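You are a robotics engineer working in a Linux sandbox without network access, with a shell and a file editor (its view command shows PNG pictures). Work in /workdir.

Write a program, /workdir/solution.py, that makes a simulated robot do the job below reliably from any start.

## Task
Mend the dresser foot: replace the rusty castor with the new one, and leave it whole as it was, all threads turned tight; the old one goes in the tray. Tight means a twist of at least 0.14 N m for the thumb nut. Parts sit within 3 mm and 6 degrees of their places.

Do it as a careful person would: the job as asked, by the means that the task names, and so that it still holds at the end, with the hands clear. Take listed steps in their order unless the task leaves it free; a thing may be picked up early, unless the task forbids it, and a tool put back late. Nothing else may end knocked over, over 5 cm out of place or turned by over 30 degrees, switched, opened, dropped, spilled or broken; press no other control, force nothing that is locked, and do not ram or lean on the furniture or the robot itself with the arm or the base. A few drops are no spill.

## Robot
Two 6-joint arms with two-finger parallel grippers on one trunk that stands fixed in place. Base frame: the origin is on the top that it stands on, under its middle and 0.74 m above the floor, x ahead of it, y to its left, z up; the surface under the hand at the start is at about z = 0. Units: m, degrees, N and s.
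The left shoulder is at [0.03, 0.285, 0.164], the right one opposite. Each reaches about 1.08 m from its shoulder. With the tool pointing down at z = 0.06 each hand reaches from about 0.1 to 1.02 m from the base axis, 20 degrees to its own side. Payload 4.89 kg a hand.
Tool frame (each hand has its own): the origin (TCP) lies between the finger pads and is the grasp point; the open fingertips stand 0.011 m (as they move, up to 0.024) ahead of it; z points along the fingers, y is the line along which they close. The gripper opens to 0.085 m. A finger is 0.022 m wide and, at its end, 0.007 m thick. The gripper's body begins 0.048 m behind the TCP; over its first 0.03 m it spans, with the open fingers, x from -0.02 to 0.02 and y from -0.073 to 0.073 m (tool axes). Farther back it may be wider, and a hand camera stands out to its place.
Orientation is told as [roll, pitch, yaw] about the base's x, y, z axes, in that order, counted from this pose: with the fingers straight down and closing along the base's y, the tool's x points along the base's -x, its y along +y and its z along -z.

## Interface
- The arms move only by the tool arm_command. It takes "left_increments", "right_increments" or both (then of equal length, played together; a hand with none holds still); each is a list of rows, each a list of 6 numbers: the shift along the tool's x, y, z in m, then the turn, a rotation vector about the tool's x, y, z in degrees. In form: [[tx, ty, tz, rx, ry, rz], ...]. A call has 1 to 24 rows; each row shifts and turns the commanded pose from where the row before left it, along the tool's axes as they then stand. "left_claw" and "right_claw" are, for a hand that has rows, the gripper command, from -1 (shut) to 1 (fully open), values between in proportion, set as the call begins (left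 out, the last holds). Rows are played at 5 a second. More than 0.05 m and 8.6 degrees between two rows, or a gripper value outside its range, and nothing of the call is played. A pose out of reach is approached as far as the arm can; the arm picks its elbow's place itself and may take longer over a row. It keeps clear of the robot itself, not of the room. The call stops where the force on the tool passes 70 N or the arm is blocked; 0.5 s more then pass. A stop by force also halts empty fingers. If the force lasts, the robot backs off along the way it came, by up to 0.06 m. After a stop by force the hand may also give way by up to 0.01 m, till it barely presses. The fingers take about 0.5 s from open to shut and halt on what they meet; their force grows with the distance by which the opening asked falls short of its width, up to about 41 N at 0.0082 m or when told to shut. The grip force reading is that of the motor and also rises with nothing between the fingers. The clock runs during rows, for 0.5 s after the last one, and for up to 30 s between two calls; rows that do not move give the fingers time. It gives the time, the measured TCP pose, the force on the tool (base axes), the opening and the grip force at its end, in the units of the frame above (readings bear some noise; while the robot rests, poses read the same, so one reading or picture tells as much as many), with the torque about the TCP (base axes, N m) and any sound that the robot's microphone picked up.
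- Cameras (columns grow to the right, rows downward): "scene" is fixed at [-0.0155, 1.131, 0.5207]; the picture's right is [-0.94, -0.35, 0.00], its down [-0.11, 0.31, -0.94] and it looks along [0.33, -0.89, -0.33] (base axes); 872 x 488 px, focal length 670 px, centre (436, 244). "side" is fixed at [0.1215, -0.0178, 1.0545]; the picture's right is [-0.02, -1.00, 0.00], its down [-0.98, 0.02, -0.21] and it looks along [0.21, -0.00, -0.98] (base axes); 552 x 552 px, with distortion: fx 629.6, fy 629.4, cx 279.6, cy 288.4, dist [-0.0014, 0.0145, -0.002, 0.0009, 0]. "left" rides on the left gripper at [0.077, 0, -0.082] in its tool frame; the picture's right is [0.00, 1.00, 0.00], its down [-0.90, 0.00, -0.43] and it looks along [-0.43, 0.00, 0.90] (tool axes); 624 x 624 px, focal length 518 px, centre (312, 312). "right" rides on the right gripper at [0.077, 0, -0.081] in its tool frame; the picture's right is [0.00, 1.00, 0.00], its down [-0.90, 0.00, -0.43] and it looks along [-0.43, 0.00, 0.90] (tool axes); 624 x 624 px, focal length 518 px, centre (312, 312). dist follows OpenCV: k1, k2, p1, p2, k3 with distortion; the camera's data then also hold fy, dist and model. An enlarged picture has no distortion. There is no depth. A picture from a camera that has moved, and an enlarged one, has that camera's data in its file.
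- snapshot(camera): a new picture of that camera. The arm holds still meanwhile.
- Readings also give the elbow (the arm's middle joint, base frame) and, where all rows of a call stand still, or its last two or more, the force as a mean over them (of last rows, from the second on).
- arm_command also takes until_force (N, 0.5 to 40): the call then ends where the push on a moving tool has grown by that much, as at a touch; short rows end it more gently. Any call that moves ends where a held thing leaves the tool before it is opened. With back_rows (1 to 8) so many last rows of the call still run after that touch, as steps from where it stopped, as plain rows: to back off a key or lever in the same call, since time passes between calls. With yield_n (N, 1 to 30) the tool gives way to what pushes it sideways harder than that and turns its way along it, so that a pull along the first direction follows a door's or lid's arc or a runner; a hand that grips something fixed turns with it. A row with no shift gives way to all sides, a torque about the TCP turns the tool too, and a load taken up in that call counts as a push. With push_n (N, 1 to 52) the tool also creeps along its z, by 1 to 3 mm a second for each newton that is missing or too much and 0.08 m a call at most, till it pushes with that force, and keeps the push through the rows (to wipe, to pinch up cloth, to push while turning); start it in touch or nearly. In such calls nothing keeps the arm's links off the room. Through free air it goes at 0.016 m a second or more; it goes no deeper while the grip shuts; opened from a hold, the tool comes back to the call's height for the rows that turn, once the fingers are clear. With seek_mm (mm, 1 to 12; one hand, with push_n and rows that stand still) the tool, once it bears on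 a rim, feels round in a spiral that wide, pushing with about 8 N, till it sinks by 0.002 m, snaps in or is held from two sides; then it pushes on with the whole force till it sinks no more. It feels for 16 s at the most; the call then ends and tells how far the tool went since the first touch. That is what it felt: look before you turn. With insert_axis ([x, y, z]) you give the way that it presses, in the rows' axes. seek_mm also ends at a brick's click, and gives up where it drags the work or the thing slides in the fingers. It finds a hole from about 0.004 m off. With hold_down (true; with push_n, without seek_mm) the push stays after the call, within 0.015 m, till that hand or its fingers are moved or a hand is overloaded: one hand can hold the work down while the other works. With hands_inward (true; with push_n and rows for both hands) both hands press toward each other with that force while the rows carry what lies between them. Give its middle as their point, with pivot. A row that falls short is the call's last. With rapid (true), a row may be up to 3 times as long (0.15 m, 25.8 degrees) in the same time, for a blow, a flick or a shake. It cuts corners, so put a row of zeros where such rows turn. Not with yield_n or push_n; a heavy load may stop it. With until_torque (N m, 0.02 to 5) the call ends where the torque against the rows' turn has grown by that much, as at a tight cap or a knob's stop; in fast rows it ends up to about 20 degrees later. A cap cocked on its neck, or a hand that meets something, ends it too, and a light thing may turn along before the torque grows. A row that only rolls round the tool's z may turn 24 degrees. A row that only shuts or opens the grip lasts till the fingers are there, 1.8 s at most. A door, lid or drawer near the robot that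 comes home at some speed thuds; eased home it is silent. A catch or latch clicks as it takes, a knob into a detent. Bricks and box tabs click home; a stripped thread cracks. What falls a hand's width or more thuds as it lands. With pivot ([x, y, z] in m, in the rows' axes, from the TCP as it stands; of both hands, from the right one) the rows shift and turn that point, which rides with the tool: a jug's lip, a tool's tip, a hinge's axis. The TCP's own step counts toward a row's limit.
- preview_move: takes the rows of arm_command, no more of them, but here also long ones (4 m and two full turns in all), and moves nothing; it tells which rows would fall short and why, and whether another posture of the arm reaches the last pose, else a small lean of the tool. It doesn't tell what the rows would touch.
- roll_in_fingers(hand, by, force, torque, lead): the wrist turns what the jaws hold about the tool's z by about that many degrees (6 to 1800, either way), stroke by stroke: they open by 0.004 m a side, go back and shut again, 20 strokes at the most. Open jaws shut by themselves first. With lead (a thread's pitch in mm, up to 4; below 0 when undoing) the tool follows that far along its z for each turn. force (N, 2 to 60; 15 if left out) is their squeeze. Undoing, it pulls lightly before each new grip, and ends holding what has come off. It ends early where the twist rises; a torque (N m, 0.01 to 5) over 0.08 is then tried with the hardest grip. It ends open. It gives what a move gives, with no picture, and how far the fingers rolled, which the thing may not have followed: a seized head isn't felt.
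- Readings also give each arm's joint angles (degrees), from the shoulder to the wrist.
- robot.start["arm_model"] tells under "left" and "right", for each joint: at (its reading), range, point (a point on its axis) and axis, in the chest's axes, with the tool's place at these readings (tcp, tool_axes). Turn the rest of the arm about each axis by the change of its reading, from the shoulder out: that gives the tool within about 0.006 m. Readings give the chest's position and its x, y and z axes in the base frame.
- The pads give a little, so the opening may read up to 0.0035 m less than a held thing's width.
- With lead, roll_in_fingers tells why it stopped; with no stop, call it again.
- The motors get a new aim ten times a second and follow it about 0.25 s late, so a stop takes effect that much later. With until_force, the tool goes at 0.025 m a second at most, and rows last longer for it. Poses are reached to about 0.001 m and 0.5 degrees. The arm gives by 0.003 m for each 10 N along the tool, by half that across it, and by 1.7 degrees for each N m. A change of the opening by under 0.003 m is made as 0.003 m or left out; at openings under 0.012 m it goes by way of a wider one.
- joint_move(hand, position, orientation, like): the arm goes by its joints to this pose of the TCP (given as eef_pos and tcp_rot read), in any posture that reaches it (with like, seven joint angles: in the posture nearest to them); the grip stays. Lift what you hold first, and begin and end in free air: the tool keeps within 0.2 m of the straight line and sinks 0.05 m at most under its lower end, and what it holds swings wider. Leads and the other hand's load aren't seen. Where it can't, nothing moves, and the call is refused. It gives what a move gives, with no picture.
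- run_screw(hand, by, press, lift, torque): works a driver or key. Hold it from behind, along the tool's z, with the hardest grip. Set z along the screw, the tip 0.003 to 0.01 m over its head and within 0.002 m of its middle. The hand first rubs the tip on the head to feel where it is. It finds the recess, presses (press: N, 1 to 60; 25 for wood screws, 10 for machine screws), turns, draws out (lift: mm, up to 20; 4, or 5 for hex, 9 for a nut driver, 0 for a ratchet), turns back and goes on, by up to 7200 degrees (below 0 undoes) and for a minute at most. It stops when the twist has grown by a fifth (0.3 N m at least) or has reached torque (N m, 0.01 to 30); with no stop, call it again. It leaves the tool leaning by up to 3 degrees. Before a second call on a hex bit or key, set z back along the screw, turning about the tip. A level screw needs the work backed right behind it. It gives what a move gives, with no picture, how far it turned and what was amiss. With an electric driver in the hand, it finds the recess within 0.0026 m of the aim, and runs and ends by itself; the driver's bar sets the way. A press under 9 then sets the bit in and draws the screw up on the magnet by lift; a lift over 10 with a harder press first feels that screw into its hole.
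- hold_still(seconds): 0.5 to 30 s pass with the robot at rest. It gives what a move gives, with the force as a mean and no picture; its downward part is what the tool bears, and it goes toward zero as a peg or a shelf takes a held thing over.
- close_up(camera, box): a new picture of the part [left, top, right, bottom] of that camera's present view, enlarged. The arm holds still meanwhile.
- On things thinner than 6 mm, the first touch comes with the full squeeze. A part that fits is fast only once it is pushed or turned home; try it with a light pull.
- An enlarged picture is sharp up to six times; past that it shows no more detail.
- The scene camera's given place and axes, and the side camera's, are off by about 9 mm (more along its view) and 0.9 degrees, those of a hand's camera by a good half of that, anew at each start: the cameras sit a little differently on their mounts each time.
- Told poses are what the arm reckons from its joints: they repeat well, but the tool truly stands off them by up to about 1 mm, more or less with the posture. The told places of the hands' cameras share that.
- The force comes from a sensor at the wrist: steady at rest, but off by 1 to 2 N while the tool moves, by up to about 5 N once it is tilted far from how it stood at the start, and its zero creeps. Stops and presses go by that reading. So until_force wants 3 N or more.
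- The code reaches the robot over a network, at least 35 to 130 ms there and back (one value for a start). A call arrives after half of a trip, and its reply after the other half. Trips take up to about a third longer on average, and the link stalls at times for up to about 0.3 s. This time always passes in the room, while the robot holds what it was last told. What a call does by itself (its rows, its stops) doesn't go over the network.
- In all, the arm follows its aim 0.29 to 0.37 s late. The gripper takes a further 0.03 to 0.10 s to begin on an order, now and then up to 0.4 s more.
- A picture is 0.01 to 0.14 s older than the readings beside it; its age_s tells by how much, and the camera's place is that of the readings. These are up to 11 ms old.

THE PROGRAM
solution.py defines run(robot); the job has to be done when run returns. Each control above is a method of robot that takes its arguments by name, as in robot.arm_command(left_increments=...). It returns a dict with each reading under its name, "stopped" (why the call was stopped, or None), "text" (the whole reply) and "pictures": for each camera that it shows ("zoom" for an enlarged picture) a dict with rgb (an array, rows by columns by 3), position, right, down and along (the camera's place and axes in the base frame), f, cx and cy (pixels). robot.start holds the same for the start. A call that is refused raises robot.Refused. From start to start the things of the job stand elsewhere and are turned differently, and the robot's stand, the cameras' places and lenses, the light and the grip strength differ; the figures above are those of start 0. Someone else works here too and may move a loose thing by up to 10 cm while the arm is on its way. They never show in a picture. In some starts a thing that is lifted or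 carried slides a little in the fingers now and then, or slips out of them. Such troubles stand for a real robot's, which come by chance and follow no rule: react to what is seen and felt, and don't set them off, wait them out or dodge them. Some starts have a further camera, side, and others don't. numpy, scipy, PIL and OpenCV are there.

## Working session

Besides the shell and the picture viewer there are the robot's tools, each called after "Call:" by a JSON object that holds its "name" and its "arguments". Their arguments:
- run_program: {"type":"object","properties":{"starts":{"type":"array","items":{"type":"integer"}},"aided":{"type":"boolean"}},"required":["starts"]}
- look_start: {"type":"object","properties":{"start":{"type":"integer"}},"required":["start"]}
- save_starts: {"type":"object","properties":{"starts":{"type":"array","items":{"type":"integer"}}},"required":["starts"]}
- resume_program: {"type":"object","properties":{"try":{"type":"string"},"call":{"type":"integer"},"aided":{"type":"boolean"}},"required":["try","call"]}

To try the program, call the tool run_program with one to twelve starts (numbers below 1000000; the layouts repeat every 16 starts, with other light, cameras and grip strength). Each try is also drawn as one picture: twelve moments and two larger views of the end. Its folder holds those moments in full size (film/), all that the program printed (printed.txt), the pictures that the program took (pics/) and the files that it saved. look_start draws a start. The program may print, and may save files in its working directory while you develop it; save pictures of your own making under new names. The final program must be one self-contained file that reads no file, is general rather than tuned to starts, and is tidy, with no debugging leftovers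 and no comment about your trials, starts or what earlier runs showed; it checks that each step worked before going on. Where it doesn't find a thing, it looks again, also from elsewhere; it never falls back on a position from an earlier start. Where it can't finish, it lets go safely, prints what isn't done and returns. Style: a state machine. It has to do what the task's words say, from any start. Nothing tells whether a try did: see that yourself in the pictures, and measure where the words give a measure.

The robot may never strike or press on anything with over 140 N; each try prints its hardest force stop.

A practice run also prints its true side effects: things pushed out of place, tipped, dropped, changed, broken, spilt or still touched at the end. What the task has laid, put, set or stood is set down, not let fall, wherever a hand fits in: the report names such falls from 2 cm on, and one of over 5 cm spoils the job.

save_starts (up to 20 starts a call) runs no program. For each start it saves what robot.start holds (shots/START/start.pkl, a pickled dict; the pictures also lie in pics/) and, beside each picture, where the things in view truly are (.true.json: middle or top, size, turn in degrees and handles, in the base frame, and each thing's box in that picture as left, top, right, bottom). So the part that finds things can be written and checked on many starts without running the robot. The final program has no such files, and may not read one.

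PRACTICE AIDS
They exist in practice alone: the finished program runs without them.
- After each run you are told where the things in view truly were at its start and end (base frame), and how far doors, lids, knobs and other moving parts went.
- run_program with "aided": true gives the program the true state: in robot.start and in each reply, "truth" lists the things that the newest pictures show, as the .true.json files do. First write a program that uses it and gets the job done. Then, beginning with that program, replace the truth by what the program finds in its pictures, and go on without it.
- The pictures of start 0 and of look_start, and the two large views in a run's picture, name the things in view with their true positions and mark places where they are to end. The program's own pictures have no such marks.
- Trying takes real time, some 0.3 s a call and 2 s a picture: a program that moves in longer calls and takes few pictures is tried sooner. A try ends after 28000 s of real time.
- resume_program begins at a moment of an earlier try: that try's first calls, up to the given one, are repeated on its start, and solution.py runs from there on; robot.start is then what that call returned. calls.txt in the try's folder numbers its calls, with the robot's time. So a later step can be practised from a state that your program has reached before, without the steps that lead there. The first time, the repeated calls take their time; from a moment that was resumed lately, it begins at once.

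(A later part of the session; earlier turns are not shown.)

Call:
{"name": "run_program", "arguments": {"starts": [52,53,54,55,56,57,58,59,60,61,62,63]}}

```text
start 52: the program ran to its end; ended at 1126 s after 637 calls; force stops 0; side effects: none; picture: runs/027_start52/film.png
truly, at the start (base frame, m): dresser foot middle [0.405, 0.126, 0.04], turned -80.0 degrees; new castor middle [0.231, -0.137, 0.014], turned -82.0 degrees; thumb nut middle [0.438, 0.122, 0.06], turned -80.0 degrees; thumb nut middle [0.347, 0.155, 0.06], turned -80.0 degrees; thumb nut middle [0.364, 0.06, 0.06], turned -80.0 degrees; rusty castor middle [0.396, 0.115, 0.054], turned -80.0 degrees; scrap tray top [0.269, 0.361, 0.013], turned -85.0 degrees; dresser foot leaflet middle [0.67, 0.083, 0.133], turned -90.0 degrees; rusty castor wheel middle [0.373, 0.111, 0.09], turned to -0.0 degrees (shut 0.0, open 360.0); rusty castor fork middle [0.382, 0.112, 0.067], turned to 0.0 degrees (shut 0.0, open 360.0); castor work board middle [0.345, 0.122, 0.005], turned -85.0 degrees; tray middle [0.269, 0.361, 0.023], turned -85.0 degrees; new castor wheel middle [0.207, -0.141, 0.05], turned to 0.0 degrees (shut 0.0, open 360.0); new castor fork middle [0.216, -0.139, 0.027], turned to -0.0 degrees (shut 0.0, open 360.0)
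truly, at the end (base frame, m): dresser foot middle [0.4, 0.126, 0.04], turned -80.0 degrees; new castor middle [0.391, 0.116, 0.054], turned -80.0 degrees; thumb nut middle [0.433, 0.123, 0.06], turned -9.0 degrees; thumb nut middle [0.342, 0.156, 0.06], turned 8.0 degrees; thumb nut middle [0.358, 0.061, 0.06], turned -82.0 degrees; rusty castor middle [0.287, 0.364, 0.018], turned -80.0 degrees; scrap tray top [0.269, 0.361, 0.013], turned -85.0 degrees; rusty castor wheel middle [0.264, 0.36, 0.054], turned to -0.3 degrees (shut 0.0, open 360.0); rusty castor fork middle [0.273, 0.361, 0.031], turned to 0.4 degrees (shut 0.0, open 360.0); tray middle [0.269, 0.361, 0.023], turned -85.0 degrees; new castor wheel middle [0.368, 0.112, 0.09], turned to 0.0 degrees (shut 0.0, open 360.0); new castor fork middle [0.377, 0.114, 0.067], turned to 0.4 degrees (shut 0.0, open 360.0); castor work board middle [0.345, 0.122, 0.005], turned -85.0 degrees
truly, parts that move: rusty castor wheel turns from 0 (shut) to 360 (open) degrees: -0 at the start, -0.3 to 0.1 on the way, -0.3 at the end; rusty castor fork turns from 0 (shut) to 360 (open) degrees: 0 at the start, 0 to 0.4 on the way, 0.4 at the end; new castor wheel turns from 0 (shut) to 360 (open) degrees: 0 at the start, -0.1 to 0.1 on the way, 0 at the end; new castor fork turns from 0 (shut) to 360 (open) degrees: -0 at the start, -0 to 0.5 on the way, 0.4 at the end
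Done: the new castor is on, its nuts are tight and the old one is in the tray.

start 53: the program ran to its end; ended at 1075 s after 621 calls; force stops 0; side effects: none; picture: runs/027_start53/film.png
truly, at the start (base frame, m): dresser foot middle [0.35, 0.027, 0.04], turned -86.0 degrees; new castor middle [0.209, -0.25, 0.014], turned 170.0 degrees; thumb nut middle [0.383, 0.02, 0.06], turned -86.0 degrees; thumb nut middle [0.295, 0.063, 0.06], turned -86.0 degrees; thumb nut middle [0.302, -0.034, 0.06], turned -86.0 degrees; rusty castor middle [0.341, 0.018, 0.054], turned -86.0 degrees; scrap tray top [0.28, 0.264, 0.013], turned -90.0 degrees; dresser foot leaflet middle [0.662, 0.003, 0.133], turned -91.0 degrees; rusty castor wheel middle [0.317, 0.016, 0.09], turned to -0.0 degrees (shut 0.0, open 360.0); tray middle [0.28, 0.264, 0.023], turned -90.0 degrees; rusty castor fork middle [0.326, 0.016, 0.067], turned to 0.0 degrees (shut 0.0, open 360.0); new castor wheel middle [0.213, -0.226, 0.05], turned to -0.0 degrees (shut 0.0, open 360.0)
truly, at the end (base frame, m): dresser foot middle [0.347, 0.029, 0.04], turned -86.0 degrees; new castor middle [0.337, 0.019, 0.054], turned -86.0 degrees; thumb nut middle [0.38, 0.023, 0.06], turned -72.0 degrees; thumb nut middle [0.292, 0.065, 0.06], turned 1.0 degrees; thumb nut middle [0.299, -0.032, 0.06], turned -70.0 degrees; rusty castor middle [0.294, 0.267, 0.018], turned -86.0 degrees; scrap tray top [0.28, 0.263, 0.013], turned -90.0 degrees; rusty castor wheel middle [0.27, 0.265, 0.054], turned to -0.3 degrees (shut 0.0, open 360.0); rusty castor fork middle [0.279, 0.266, 0.031], turned to 1.2 degrees (shut 0.0, open 360.0); tray middle [0.28, 0.263, 0.023], turned -90.0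 degrees; new castor wheel middle [0.313, 0.018, 0.09], turned to -0.5 degrees (shut 0.0, open 360.0); new castor fork middle [0.322, 0.018, 0.067], turned to 0.1 degrees (shut 0.0, open 360.0); castor work board middle [0.335, 0.018, 0.005], turned -90.0 degrees
truly, parts that move: rusty castor wheel turns from 0 (shut) to 360 (open) degrees: -0 at the start, -0.3 to -0 on the way, -0.3 at the end; rusty castor fork turns from 0 (shut) to 360 (open) degrees: 0 at the start, 0 to 1.2 on the way, 1.2 at the end; new castor wheel turns from 0 (shut) to 360 (open) degrees: -0 at the start, -0.6 to -0 on the way, -0.5 at the end; new castor fork turns from 0 (shut) to 360 (open) degrees: 0 at the start, -1.2 to 0.6 on the way, 0.1 at the end
Done: the new castor is on, its nuts are tight and the old one is in the tray.

start 54: the program ran to its end; ended at 1128 s after 654 calls; force stops 0; side effects: none; picture: runs/027_start54/film.png
truly, at the start (base frame, m): dresser foot middle [0.324, -0.046, 0.04], turned -74.0 degrees; new castor middle [0.263, -0.314, 0.014], turned -68.0 degrees; thumb nut middle [0.357, -0.046, 0.06], turned -74.0 degrees; thumb nut middle [0.263, -0.023, 0.06], turned -74.0 degrees; thumb nut middle [0.29, -0.116, 0.06], turned -74.0 degrees; rusty castor middle [0.317, -0.058, 0.054], turned -74.0 degrees; scrap tray top [0.26, 0.203, 0.013], turned -88.0 degrees; dresser foot leaflet middle [0.659, -0.118, 0.133], turned -91.0 degrees; rusty castor wheel middle [0.294, -0.065, 0.09], turned to -0.0 degrees (shut 0.0, open 360.0); rusty castor fork middle [0.303, -0.062, 0.067], turned to 0.0 degrees (shut 0.0, open 360.0); castor work board middle [0.325, -0.04, 0.005], turned -88.0 degrees; tray middle [0.26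, 0.203, 0.023], turned -88.0 degrees
truly, at the end (base frame, m): dresser foot middle [0.321, -0.046, 0.04], turned -74.0 degrees; new castor middle [0.314, -0.058, 0.054], turned -74.0 degrees; thumb nut middle [0.354, -0.046, 0.06], turned 2.0 degrees; thumb nut middle [0.26, -0.023, 0.06], turned 19.0 degrees; thumb nut middle [0.287, -0.116, 0.06], turned -76.0 degrees; rusty castor middle [0.272, 0.204, 0.018], turned -73.0 degrees; scrap tray top [0.261, 0.202, 0.013], turned -88.0 degrees; rusty castor wheel middle [0.249, 0.197, 0.054], turned to -0.8 degrees (shut 0.0, open 360.0); rusty castor fork middle [0.257, 0.2, 0.031], turned to -1.4 degrees (shut 0.0, open 360.0); tray middle [0.261, 0.202, 0.023], turned -88.0 degrees; new castor wheel middle [0.291, -0.064, 0.09], turned to 1.0 degrees (shut 0.0, open 360.0); new castor fork middle [0.3, -0.062, 0.067], turned to -1.5 degrees (shut 0.0, open 360.0); castor work board middle [0.326, -0.04, 0.005], turned -88.0 degrees
truly, parts that move: rusty castor wheel turns from 0 (shut) to 360 (open) degrees: -0 at the start, -0.8 to -0 on the way, -0.8 at the end; rusty castor fork turns from 0 (shut) to 360 (open) degrees: 0 at the start, -1.8 to 0 on the way, -1.4 at the end; new castor wheel turns from 0 (shut) to 360 (open) degrees: -0 at the start, -0 to 1.1 on the way, 1 at the end; new castor fork turns from 0 (shut) to 360 (open) degrees: -0 at the start, -1.6 to 0.3 on the way, -1.5 at the end
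Trouble in bring_to_foot: there is nothing between the fingers.
Done: the new castor is on, its nuts are tight and the old one is in the tray.

start 55: the program ran to its end; ended at 1094 s after 622 calls; force stops 0; side effects: none; picture: runs/027_start55/film.png
truly, at the start (base frame, m): dresser foot middle [0.339, 0.004, 0.04], turned -83.0 degrees; new castor middle [0.19, -0.235, 0.014], turned 106.0 degrees; thumb nut middle [0.372, -0.001, 0.06], turned -83.0 degrees; thumb nut middle [0.283, 0.037, 0.06], turned -83.0 degrees; thumb nut middle [0.294, -0.059, 0.06], turned -83.0 degrees; rusty castor middle [0.33, -0.006, 0.054], turned -83.0 degrees; scrap tray top [0.275, 0.243, 0.013], turned -90.0 degrees; dresser foot leaflet middle [0.619, -0.033, 0.133], turned -90.0 degrees; rusty castor wheel middle [0.306, -0.009, 0.09], turned to -0.0 degrees (shut 0.0, open 360.0); rusty castor fork middle [0.315, -0.008, 0.067], turned to 0.0 degrees (shut 0.0, open 360.0); tray middle [0.275, 0.243, 0.023], turned -90.0 degrees; castor work board middle [0.332, -0.002, 0.005], turned -90.0 degrees; new castor wheel middle [0.213, -0.229, 0.05], turned to -0.0 degrees (shut 0.0, open 360.0); new castor fork middle [0.204, -0.231, 0.027], turned to -0.0 degrees (shut 0.0, open 360.0)
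truly, at the end (base frame, m): dresser foot middle [0.336, 0.006, 0.04], turned -84.0 degrees; new castor middle [0.327, -0.004, 0.054], turned -84.0 degrees; thumb nut middle [0.369, 0.001, 0.06], turned -68.0 degrees; thumb nut middle [0.28, 0.04, 0.06], turned -3.0 degrees; thumb nut middle [0.29, -0.056, 0.06], turned -69.0 degrees; rusty castor middle [0.291, 0.249, 0.018], turned -84.0 degrees; scrap tray top [0.276, 0.243, 0.013], turned -90.0 degrees; rusty castor wheel middle [0.267, 0.246, 0.054], turned to 1.0 degrees (shut 0.0, open 360.0); rusty castor fork middle [0.276, 0.247, 0.031], turned to 1.6 degrees (shut 0.0, open 360.0); tray middle [0.276, 0.243, 0.023], turned -90.0 degrees; new castor wheel middle [0.303, -0.005, 0.09], turned to -0.6 degrees (shut 0.0, open 360.0); new castor fork middle [0.312, -0.005, 0.067], turned to -3.6 degrees (shut 0.0, open 360.0); castor work board middle [0.332, -0.002, 0.005], turned -90.0 degrees
truly, parts that move: rusty castor wheel turns from 0 (shut) to 360 (open) degrees: -0 at the start, -0 to 1 on the way, 1 at the end; rusty castor fork turns from 0 (shut) to 360 (open) degrees: 0 at the start, -0.5 to 1.6 on the way, 1.6 at the end; new castor wheel turns from 0 (shut) to 360 (open) degrees: -0 at the start, -0.6 to -0 on the way, -0.6 at the end; new castor fork turns from 0 (shut) to 360 (open) degrees: -0 at the start, -3.6 to -0 on the way, -3.6 at the end
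Done: the new castor is on, its nuts are tight and the old one is in the tray.

start 56: the program ran to its end; ended at 1097 s after 634 calls; force stops 0; side effects: none; picture: runs/027_start56/film.png
truly, at the start (base frame, m): dresser foot middle [0.396, -0.021, 0.04], turned -96.0 degrees; new castor middle [0.219, -0.249, 0.014], turned 61.0 degrees; thumb nut middle [0.427, -0.033, 0.06], turned -96.0 degrees; thumb nut middle [0.349, 0.024, 0.06], turned -96.0 degrees; thumb nut middle [0.338, -0.072, 0.06], turned -96.0 degrees; rusty castor middle [0.385, -0.029, 0.054], turned -96.0 degrees; scrap tray top [0.292, 0.229, 0.013], turned -90.0 degrees; dresser foot leaflet middle [0.638, 0.043, 0.133], turned -89.0 degrees; rusty castor wheel middle [0.361, -0.026, 0.09], turned to -0.0 degrees (shut 0.0, open 360.0); rusty castor fork middle [0.37, -0.027, 0.067], turned to 0.0 degrees (shut 0.0, open 360.0); tray middle [0.292, 0.229, 0.023], turned -90.0 degrees; new castor wheel middle [0.24, -0.261, 0.05], turned to -0.0 degrees (shut 0.0, open 360.0); new castor fork middle [0.232, -0.256, 0.027], turned to 0.0 degrees (shut 0.0, open 360.0); castor work board middle [0.346, -0.016, 0.005], turned -90.0 degrees
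truly, at the end (base frame, m): dresser foot middle [0.396, -0.02, 0.04], turned -97.0 degrees; new castor middle [0.385, -0.028, 0.054], turned -97.0 degrees; thumb nut middle [0.426, -0.033, 0.06], turned -24.0 degrees; thumb nut middle [0.348, 0.025, 0.06], turned -8.0 degrees; thumb nut middle [0.337, -0.071, 0.06], turned -95.0 degrees; rusty castor middle [0.309, 0.229, 0.018], turned -96.0 degrees; scrap tray top [0.293, 0.228, 0.013], turned -90.0 degrees; rusty castor wheel middle [0.286, 0.232, 0.054], turned to -3.0 degrees (shut 0.0, open 360.0); rusty castor fork middle [0.295, 0.231, 0.031], turned to -1.5 degrees (shut 0.0, open 360.0); tray middle [0.293, 0.228, 0.023], turned -90.0 degrees; new castor wheel middle [0.361, -0.024, 0.09], turned to 0.6 degrees (shut 0.0, open 360.0); new castor fork middle [0.37, -0.026, 0.067], turned to -2.9 degrees (shut 0.0, open 360.0); castor work board middle [0.347, -0.017, 0.005], turned -90.0 degrees; dresser foot leaflet middle [0.638, 0.043, 0.133], turned -89.0 degrees
truly, parts that move: rusty castor wheel turns from 0 (shut) to 360 (open) degrees: -0 at the start, -3 to -0 on the way, -3 at the end; rusty castor fork turns from 0 (shut) to 360 (open) degrees: 0 at the start, -2.4 to 0 on the way, -1.5 at the end; new castor wheel turns from 0 (shut) to 360 (open) degrees: -0 at the start, -0 to 0.7 on the way, 0.6 at the end; new castor fork turns from 0 (shut) to 360 (open) degrees: 0 at the start, -2.9 to 0.5 on the way, -2.9 at the end
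Done: the new castor is on, its nuts are tight and the old one is in the tray.

start 57: the program ran to its end; ended at 1102 s after 621 calls; force stops 0; side effects: none; picture: runs/027_start57/film.png
truly, at the start (base frame, m): dresser foot middle [0.31, 0.047, 0.04], turned -100.0 degrees; new castor middle [0.208, -0.206, 0.014], turned 139.0 degrees; thumb nut middle [0.34, 0.032, 0.06], turned -100.0 degrees; thumb nut middle [0.265, 0.095, 0.06], turned -100.0 degrees; thumb nut middle [0.249, -0.001, 0.06], turned -100.0 degrees; rusty castor middle [0.298, 0.04, 0.054], turned -100.0 degrees; scrap tray top [0.313, 0.303, 0.013], turned -92.0 degrees; dresser foot leaflet middle [0.659, 0.031, 0.133], turned -90.0 degrees; rusty castor wheel middle [0.275, 0.044, 0.09], turned to -0.0 degrees (shut 0.0, open 360.0); rusty castor fork middle [0.284, 0.042, 0.067], turned to 0.0 degrees (shut 0.0, open 360.0); castor work board middle [0.359, 0.057, 0.005], turned -92.0 degrees
truly, at the end (base frame, m): dresser foot middle [0.311, 0.048, 0.04], turned -100.0 degrees; new castor middle [0.3, 0.041, 0.054], turned -100.0 degrees; thumb nut middle [0.341, 0.033, 0.06], turned -72.0 degrees; thumb nut middle [0.267, 0.096, 0.06], turned -13.0 degrees; thumb nut middle [0.25, 0.0, 0.06], turned -99.0 degrees; rusty castor middle [0.326, 0.296, 0.018], turned -100.0 degrees; scrap tray top [0.314, 0.303, 0.013], turned -92.0 degrees; rusty castor wheel middle [0.303, 0.3, 0.054], turned to -1.7 degrees (shut 0.0, open 360.0); rusty castor fork middle [0.311, 0.299, 0.031], turned to -0.0 degrees (shut 0.0, open 360.0); tray middle [0.314, 0.303, 0.023], turned -92.0 degrees; new castor wheel middle [0.276, 0.046, 0.09], turned to 2.2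 degrees (shut 0.0, open 360.0); new castor fork middle [0.285, 0.044, 0.067], turned to -3.9 degrees (shut 0.0, open 360.0); castor work board middle [0.36, 0.056, 0.005], turned -92.0 degrees
truly, parts that move: rusty castor wheel turns from 0 (shut) to 360 (open) degrees: -0 at the start, -1.7 to 0.1 on the way, -1.7 at the end; rusty castor fork turns from 0 (shut) to 360 (open) degrees: 0 at the start, 0 to 0.1 on the way, -0 at the end; new castor wheel turns from 0 (shut) to 360 (open) degrees: 0 at the start, 0 to 2.5 on the way, 2.2 at the end; new castor fork turns from 0 (shut) to 360 (open) degrees: 0 at the start, -3.9 to 0.8 on the way, -3.9 at the end
Done: the new castor is on, its nuts are tight and the old one is in the tray.

start 58: the program ran to its end; ended at 1066 s after 625 calls; force stops 0; side effects: none; picture: runs/027_start58/film.png
truly, at the start (base frame, m): dresser foot middle [0.278, -0.001, 0.04], turned -84.0 degrees; new castor middle [0.203, -0.272, 0.014], turned 107.0 degrees; thumb nut middle [0.31, -0.007, 0.06], turned -84.0 degrees; thumb nut middle [0.222, 0.032, 0.06], turned -84.0 degrees; thumb nut middle [0.232, -0.064, 0.06], turned -84.0 degrees; rusty castor middle [0.269, -0.011, 0.054], turned -84.0 degrees; scrap tray top [0.271, 0.248, 0.013], turned -90.0 degrees; dresser foot leaflet middle [0.612, -0.065, 0.133], turned -90.0 degrees; tray middle [0.271, 0.248, 0.023], turned -90.0 degrees; castor work board middle [0.325, 0.003, 0.005], turned -90.0 degrees; new castor wheel middle [0.225, -0.265, 0.05], turned to 0.0 degrees (shut 0.0, open 360.0); rusty castor wheel middle [0.245, -0.014, 0.09], turned to -0.0 degrees (shut 0.0, open 360.0); rusty castor fork middle [0.254, -0.013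, 0.067], turned to 0.0 degrees (shut 0.0, open 360.0); new castor fork middle [0.217, -0.268, 0.027], turned to 0.0 degrees (shut 0.0, open 360.0)
truly, at the end (base frame, m): dresser foot middle [0.274, 0.002, 0.04], turned -85.0 degrees; new castor middle [0.265, -0.008, 0.054], turned -85.0 degrees; thumb nut middle [0.307, -0.004, 0.06], turned -14.0 degrees; thumb nut middle [0.219, 0.037, 0.06], turned 3.0 degrees; thumb nut middle [0.227, -0.06, 0.06], turned -71.0 degrees; rusty castor middle [0.28, 0.249, 0.018], turned -84.0 degrees; scrap tray top [0.271, 0.247, 0.013], turned -90.0 degrees; rusty castor wheel middle [0.256, 0.247, 0.054], turned to -1.5 degrees (shut 0.0, open 360.0); rusty castor fork middle [0.265, 0.248, 0.031], turned to -0.3 degrees (shut 0.0, open 360.0); tray middle [0.271, 0.247, 0.023], turned -90.0 degrees; new castor wheel middle [0.241, -0.009, 0.09], turned to 2.1 degrees (shut 0.0, open 360.0); new castor fork middle [0.25, -0.009, 0.067], turned to -3.7 degrees (shut 0.0, open 360.0); castor work board middle [0.326, 0.002, 0.005], turned -90.0 degrees
truly, parts that move: new castor wheel turns from 0 (shut) to 360 (open) degrees: 0 at the start, 0 to 2.1 on the way, 2.1 at the end; rusty castor wheel turns from 0 (shut) to 360 (open) degrees: -0 at the start, -1.5 to 0.1 on the way, -1.5 at the end; rusty castor fork turns from 0 (shut) to 360 (open) degrees: 0 at the start, -0.5 to 0 on the way, -0.3 at the end; new castor fork turns from 0 (shut) to 360 (open) degrees: 0 at the start, -5 to 0 on the way, -3.7 at the end
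Done: the new castor is on, its nuts are tight and the old one is in the tray.

start 59: the program ran to its end; ended at 1062 s after 632 calls; force stops 0; side effects: none; picture: runs/027_start59/film.png
truly, at the start (base frame, m): dresser foot middle [0.314, 0.075, 0.04], turned -101.0 degrees; new castor middle [0.199, -0.195, 0.014], turned 119.0 degrees; thumb nut middle [0.344, 0.061, 0.06], turned -101.0 degrees; thumb nut middle [0.271, 0.124, 0.06], turned -101.0 degrees; thumb nut middle [0.253, 0.029, 0.06], turned -101.0 degrees; rusty castor middle [0.303, 0.068, 0.054], turned -101.0 degrees; scrap tray top [0.254, 0.332, 0.013], turned -91.0 degrees; dresser foot leaflet middle [0.637, 0.189, 0.133], turned -89.0 degrees; tray middle [0.254, 0.332, 0.023], turned -91.0 degrees
truly, at the end (base frame, m): dresser foot middle [0.314, 0.076, 0.04], turned -100.0 degrees; new castor middle [0.304, 0.069, 0.054], turned -99.0 degrees; thumb nut middle [0.344, 0.062, 0.06], turned -42.0 degrees; thumb nut middle [0.27, 0.124, 0.06], turned -32.0 degrees; thumb nut middle [0.253, 0.028, 0.06], turned -86.0 degrees; rusty castor middle [0.265, 0.327, 0.018], turned -100.0 degrees; scrap tray top [0.254, 0.332, 0.013], turned -91.0 degrees; rusty castor wheel middle [0.242, 0.331, 0.054], turned to -1.4 degrees (shut 0.0, open 360.0); rusty castor fork middle [0.25, 0.329, 0.031], turned to -0.6 degrees (shut 0.0, open 360.0); tray middle [0.254, 0.332, 0.023], turned -91.0 degrees; new castor wheel middle [0.28, 0.073, 0.09], turned to 2.5 degrees (shut 0.0, open 360.0); new castor fork middle [0.289, 0.071, 0.067], turned to -0.3 degrees (shut 0.0, open 360.0); castor work board middle [0.305, 0.086, 0.005], turned -91.0 degrees; dresser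 foot leaflet middle [0.637, 0.189, 0.133], turned -89.0 degrees
truly, parts that move: rusty castor wheel turns from 0 (shut) to 360 (open) degrees: -0 at the start, -1.4 to -0 on the way, -1.4 at the end; rusty castor fork turns from 0 (shut) to 360 (open) degrees: 0 at the start, -0.6 to 0.2 on the way, -0.6 at the end; new castor wheel turns from 0 (shut) to 360 (open) degrees: -0 at the start, -0 to 2.5 on the way, 2.5 at the end; new castor fork turns from 0 (shut) to 360 (open) degrees: 0 at the start, -3.2 to 1 on the way, -0.3 at the end
Done: the new castor is on, its nuts are tight and the old one is in the tray.

start 60: the program ran to its end; ended at 1208 s after 700 calls; force stops 0; side effects: none; picture: runs/027_start60/film.png
truly, at the start (base frame, m): dresser foot middle [0.377, -0.006, 0.04], turned -88.0 degrees; new castor middle [0.225, -0.303, 0.014], turned 124.0 degrees; thumb nut middle [0.409, -0.013, 0.06], turned -88.0 degrees; thumb nut middle [0.323, 0.032, 0.06], turned -88.0 degrees; thumb nut middle [0.327, -0.065, 0.06], turned -88.0 degrees; rusty castor middle [0.367, -0.015, 0.054], turned -88.0 degrees; scrap tray top [0.302, 0.242, 0.013], turned -94.0 degrees; dresser foot leaflet middle [0.652, -0.039, 0.133], turned -90.0 degrees; rusty castor wheel middle [0.343, -0.016, 0.09], turned to -0.0 degrees (shut 0.0, open 360.0); rusty castor fork middle [0.352, -0.015, 0.067], turned to 0.0 degrees (shut 0.0, open 360.0); tray middle [0.302, 0.242, 0.023], turned -94.0 degrees; new castor wheel middle [0.245, -0.29, 0.05], turned to -0.0 degrees (shut 0.0, open 360.0); castor work board middle [0.339, -0.006, 0.005], turned -94.0 degrees; new castor fork middle [0.237, -0.295, 0.027], turned to -0.0 degrees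 (shut 0.0, open 360.0)
truly, at the end (base frame, m): dresser foot middle [0.376, -0.005, 0.04], turned -88.0 degrees; new castor middle [0.366, -0.015, 0.054], turned -88.0 degrees; thumb nut middle [0.408, -0.013, 0.06], turned -40.0 degrees; thumb nut middle [0.322, 0.032, 0.06], turned 1.0 degrees; thumb nut middle [0.326, -0.065, 0.06], turned -79.0 degrees; rusty castor middle [0.32, 0.24, 0.018], turned -87.0 degrees; scrap tray top [0.303, 0.242, 0.013], turned -94.0 degrees; rusty castor wheel middle [0.296, 0.239, 0.054], turned to -1.3 degrees (shut 0.0, open 360.0); rusty castor fork middle [0.305, 0.239, 0.031], turned to -0.0 degrees (shut 0.0, open 360.0); tray middle [0.303, 0.242, 0.023], turned -94.0 degrees; new castor wheel middle [0.342, -0.015, 0.09], turned to 0.7 degrees (shut 0.0, open 360.0); new castor fork middle [0.351, -0.015, 0.067], turned to -3.1 degrees (shut 0.0, open 360.0); castor work board middle [0.34, -0.007, 0.005], turned -94.0 degrees
truly, parts that move: rusty castor wheel turns from 0 (shut) to 360 (open) degrees: -0 at the start, -1.3 to 0.1 on the way, -1.3 at the end; rusty castor fork turns from 0 (shut) to 360 (open) degrees: 0 at the start, -0.2 to 0.2 on the way, -0 at the end; new castor wheel turns from 0 (shut) to 360 (open) degrees: -0 at the start, -0 to 0.8 on the way, 0.7 at the end; new castor fork turns from 0 (shut) to 360 (open) degrees: -0 at the start, -4.1 to 0.2 on the way, -3.1 at the end
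Trouble in start_nut: the thread does not take the nut.
Done: the new castor is on, its nuts are tight and the old one is in the tray.

start 61: the program ran to its end; ended at 1284 s after 776 calls; force stops 0; side effects: none; picture: runs/027_start61/film.png
truly, at the start (base frame, m): dresser foot middle [0.395, 0.033, 0.04], turned -96.0 degrees; new castor middle [0.208, -0.185, 0.014], turned 70.0 degrees; thumb nut middle [0.426, 0.021, 0.06], turned -96.0 degrees; thumb nut middle [0.347, 0.078, 0.06], turned -96.0 degrees; thumb nut middle [0.337, -0.019, 0.06], turned -96.0 degrees; rusty castor middle [0.384, 0.026, 0.054], turned -96.0 degrees; scrap tray top [0.309, 0.285, 0.013], turned -91.0 degrees; dresser foot leaflet middle [0.655, 0.044, 0.133], turned -90.0 degrees; rusty castor wheel middle [0.36, 0.028, 0.09], turned to -0.0 degrees (shut 0.0, open 360.0); rusty castor fork middle [0.369, 0.027, 0.067], turned to 0.0 degrees (shut 0.0, open 360.0); tray middle [0.309, 0.285, 0.023], turned -91.0 degrees; castor work board middle [0.359, 0.039, 0.005], turned -91.0 degrees; new castor wheel middle [0.23, -0.193, 0.05], turned to -0.0 degrees (shut 0.0, open 360.0)
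truly, at the end (base frame, m): dresser foot middle [0.391, 0.036, 0.04], turned -96.0 degrees; new castor middle [0.381, 0.028, 0.054], turned -96.0 degrees; thumb nut middle [0.422, 0.023, 0.06], turned -81.0 degrees; thumb nut middle [0.344, 0.08, 0.06], turned 2.0 degrees; thumb nut middle [0.334, -0.016, 0.06], turned 34.0 degrees; rusty castor middle [0.321, 0.285, 0.018], turned -95.0 degrees; scrap tray top [0.31, 0.285, 0.013], turned -91.0 degrees; rusty castor wheel middle [0.297, 0.287, 0.054], turned to -5.1 degrees (shut 0.0, open 360.0); rusty castor fork middle [0.306, 0.286, 0.031], turned to -0.4 degrees (shut 0.0, open 360.0); tray middle [0.31, 0.285, 0.023], turned -91.0 degrees; new castor wheel middle [0.357, 0.031, 0.09], turned to 1.2 degrees (shut 0.0, open 360.0); new castor fork middle [0.366, 0.03, 0.067], turned to -3.4 degrees (shut 0.0, open 360.0); castor work board middle [0.359, 0.038, 0.005], turned -91.0 degrees; dresser foot leaflet middle [0.655, 0.044, 0.133], turned -90.0 degrees
truly, parts that move: rusty castor wheel turns from 0 (shut) to 360 (open) degrees: -0 at the start, -5.1 to -0 on the way, -5.1 at the end; rusty castor fork turns from 0 (shut) to 360 (open) degrees: 0 at the start, -0.4 to 0 on the way, -0.4 at the end; new castor wheel turns from 0 (shut) to 360 (open) degrees: -0 at the start, -0 to 1.3 on the way, 1.2 at the end; new castor fork turns from 0 (shut) to 360 (open) degrees: -0 at the start, -3.4 to 1.4 on the way, -3.4 at the end
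Trouble in lay_nut: there is nothing between the fingers.
Trouble in bring_to_foot: there is nothing between the fingers.
Trouble in bring_to_foot: there is nothing between the fingers.
Trouble in take_nut: there is nothing between the fingers.
Trouble in fetch_nut: there is nothing between the fingers.
Done: the new castor is on, its nuts are tight and the old one is in the tray.

start 62: the program ran to its end; ended at 1043 s after 616 calls; force stops 0; side effects: none; picture: runs/027_start62/film.png
truly, at the start (base frame, m): dresser foot middle [0.348, -0.023, 0.04], turned -87.0 degrees; new castor middle [0.283, -0.208, 0.014], turned -92.0 degrees; thumb nut middle [0.381, -0.031, 0.06], turned -87.0 degrees; thumb nut middle [0.294, 0.014, 0.06], turned -87.0 degrees; thumb nut middle [0.299, -0.083, 0.06], turned -87.0 degrees; rusty castor middle [0.339, -0.033, 0.054], turned -87.0 degrees; scrap tray top [0.295, 0.232, 0.013], turned -89.0 degrees; dresser foot leaflet middle [0.652, -0.034, 0.133], turned -91.0 degrees; rusty castor wheel middle [0.315, -0.034, 0.09], turned to -0.0 degrees (shut 0.0, open 360.0); tray middle [0.295, 0.232, 0.023], turned -89.0 degrees; new castor wheel middle [0.259, -0.207, 0.05], turned to -0.0 degrees (shut 0.0, open 360.0); rusty castor fork middle [0.324, -0.033, 0.067], turned to 0.0 degrees (shut 0.0, open 360.0); new castor fork middle [0.268, -0.207, 0.027], turned to 0.0 degrees (shut 0.0, open 360.0); castor work board middle [0.355, -0.011, 0.005], turned -89.0 degrees
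truly, at the end (base frame, m): dresser foot middle [0.344, -0.023, 0.04], turned -88.0 degrees; new castor middle [0.334, -0.032, 0.054], turned -87.0 degrees; thumb nut middle [0.376, -0.03, 0.06], turned -104.0 degrees; thumb nut middle [0.29, 0.014, 0.06], turned 0.0 degrees; thumb nut middle [0.294, -0.082, 0.06], turned -86.0 degrees; rusty castor middle [0.313, 0.232, 0.018], turned -87.0 degrees; scrap tray top [0.295, 0.232, 0.013], turned -89.0 degrees; rusty castor wheel middle [0.289, 0.231, 0.054], turned to -0.1 degrees (shut 0.0, open 360.0); rusty castor fork middle [0.298, 0.232, 0.031], turned to 0.3 degrees (shut 0.0, open 360.0); tray middle [0.295, 0.232, 0.023], turned -89.0 degrees; new castor wheel middle [0.31, -0.033, 0.09], turned to -2.9 degrees (shut 0.0, open 360.0); new castor fork middle [0.319, -0.033, 0.067], turned to -0.4 degrees (shut 0.0, open 360.0); castor work board middle [0.356, -0.012, 0.005], turned -89.0 degrees
truly, parts that move: rusty castor wheel turns from 0 (shut) to 360 (open) degrees: -0 at the start, -0.1 to -0 on the way, -0.1 at the end; new castor wheel turns from 0 (shut) to 360 (open) degrees: -0 at the start, -2.9 to -0 on the way, -2.9 at the end; rusty castor fork turns from 0 (shut) to 360 (open) degrees: 0 at the start, -0.1 to 0.3 on the way, 0.3 at the end; new castor fork turns from 0 (shut) to 360 (open) degrees: 0 at the start, -0.4 to 0.7 on the way, -0.4 at the end
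Done: the new castor is on, its nuts are tight and the old one is in the tray.

start 63: the program ran to its end; ended at 1064 s after 617 calls; force stops 0; side effects: none; picture: runs/027_start63/film.png
truly, at the start (base frame, m): dresser foot middle [0.426, 0.095, 0.04], turned -92.0 degrees; new castor middle [0.287, -0.086, 0.014], turned -9.0 degrees; thumb nut middle [0.457, 0.085, 0.06], turned -92.0 degrees; thumb nut middle [0.375, 0.136, 0.06], turned -92.0 degrees; thumb nut middle [0.372, 0.04, 0.06], turned -92.0 degrees; rusty castor middle [0.415, 0.087, 0.054], turned -92.0 degrees; scrap tray top [0.314, 0.344, 0.013], turned -92.0 degrees; rusty castor wheel middle [0.391, 0.087, 0.09], turned to -0.0 degrees (shut 0.0, open 360.0); dresser foot leaflet middle [0.668, 0.128, 0.133], turned -91.0 degrees; rusty castor fork middle [0.401, 0.087, 0.067], turned to 0.0 degrees (shut 0.0, open 360.0); tray middle [0.314, 0.344, 0.023], turned -92.0 degrees; new castor wheel middle [0.283, -0.109, 0.05], turned to 0.0 degrees (shut 0.0, open 360.0); new castor fork middle [0.285, -0.1, 0.027], turned to 0.0 degrees (shut 0.0, open 360.0); castor work board middle [0.361, 0.097, 0.005], turned -92.0 degrees
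truly, at the end (base frame, m): dresser foot middle [0.423, 0.093, 0.04], turned -92.0 degrees; new castor middle [0.413, 0.085, 0.054], turned -92.0 degrees; thumb nut middle [0.455, 0.083, 0.06], turned -79.0 degrees; thumb nut middle [0.373, 0.135, 0.06], turned -1.0 degrees; thumb nut middle [0.369, 0.038, 0.06], turned -89.0 degrees; rusty castor middle [0.331, 0.342, 0.018], turned -92.0 degrees; scrap tray top [0.314, 0.344, 0.013], turned -92.0 degrees; rusty castor wheel middle [0.307, 0.343, 0.054], turned to -2.0 degrees (shut 0.0, open 360.0); rusty castor fork middle [0.316, 0.343, 0.031], turned to -0.0 degrees (shut 0.0, open 360.0); tray middle [0.314, 0.344, 0.023], turned -92.0 degrees; new castor wheel middle [0.389, 0.086, 0.09], turned to 1.8 degrees (shut 0.0, open 360.0); new castor fork middle [0.398, 0.086, 0.067], turned to -1.0 degrees (shut 0.0, open 360.0); castor work board middle [0.361, 0.097, 0.005], turned -92.0 degrees; dresser foot leaflet middle [0.668, 0.128, 0.133], turned -91.0 degrees
truly, parts that move: rusty castor wheel turns from 0 (shut) to 360 (open) degrees: -0 at the start, -2 to -0 on the way, -2 at the end; rusty castor fork turns from 0 (shut) to 360 (open) degrees: 0 at the start, -0.1 to 0 on the way, -0 at the end; new castor wheel turns from 0 (shut) to 360 (open) degrees: 0 at the start, 0 to 2.1 on the way, 1.8 at the end; new castor fork turns from 0 (shut) to 360 (open) degrees: 0 at the start, -1 to 1.6 on the way, -1 at the end
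Done: the new castor is on, its nuts are tight and the old one is in the tray.
```

```bash
cd /workdir; cmp solution.py /tmp/final_026.py && echo "solution.py is the build of run 027"; ls runs/027_start61; cat runs/027_start61/printed.txt; head -5 runs/027_start61/calls.txt; cat dev/pm.py
```

```text
solution.py is the build of run 027
calls.txt
film
film.png
pics
printed.txt
solution.py
Trouble in lay_nut: there is nothing between the fingers.
Trouble in bring_to_foot: there is nothing between the fingers.
Trouble in bring_to_foot: there is nothing between the fingers.
Trouble in take_nut: there is nothing between the fingers.
Trouble in fetch_nut: there is nothing between the fingers.
Done: the new castor is on, its nuts are tight and the old one is in the tray.
1 0.9 s arm_command
2 2.0 s arm_command
3 3.3 s arm_command
4 5.0 s arm_command
5 6.7 s arm_command
import sys; sys.path.insert(0,'/workdir/dev')
from io_ import *
m=picmap(sys.argv[1]); print(' '.join(m[int(n)] for n in sys.argv[2:]))
```

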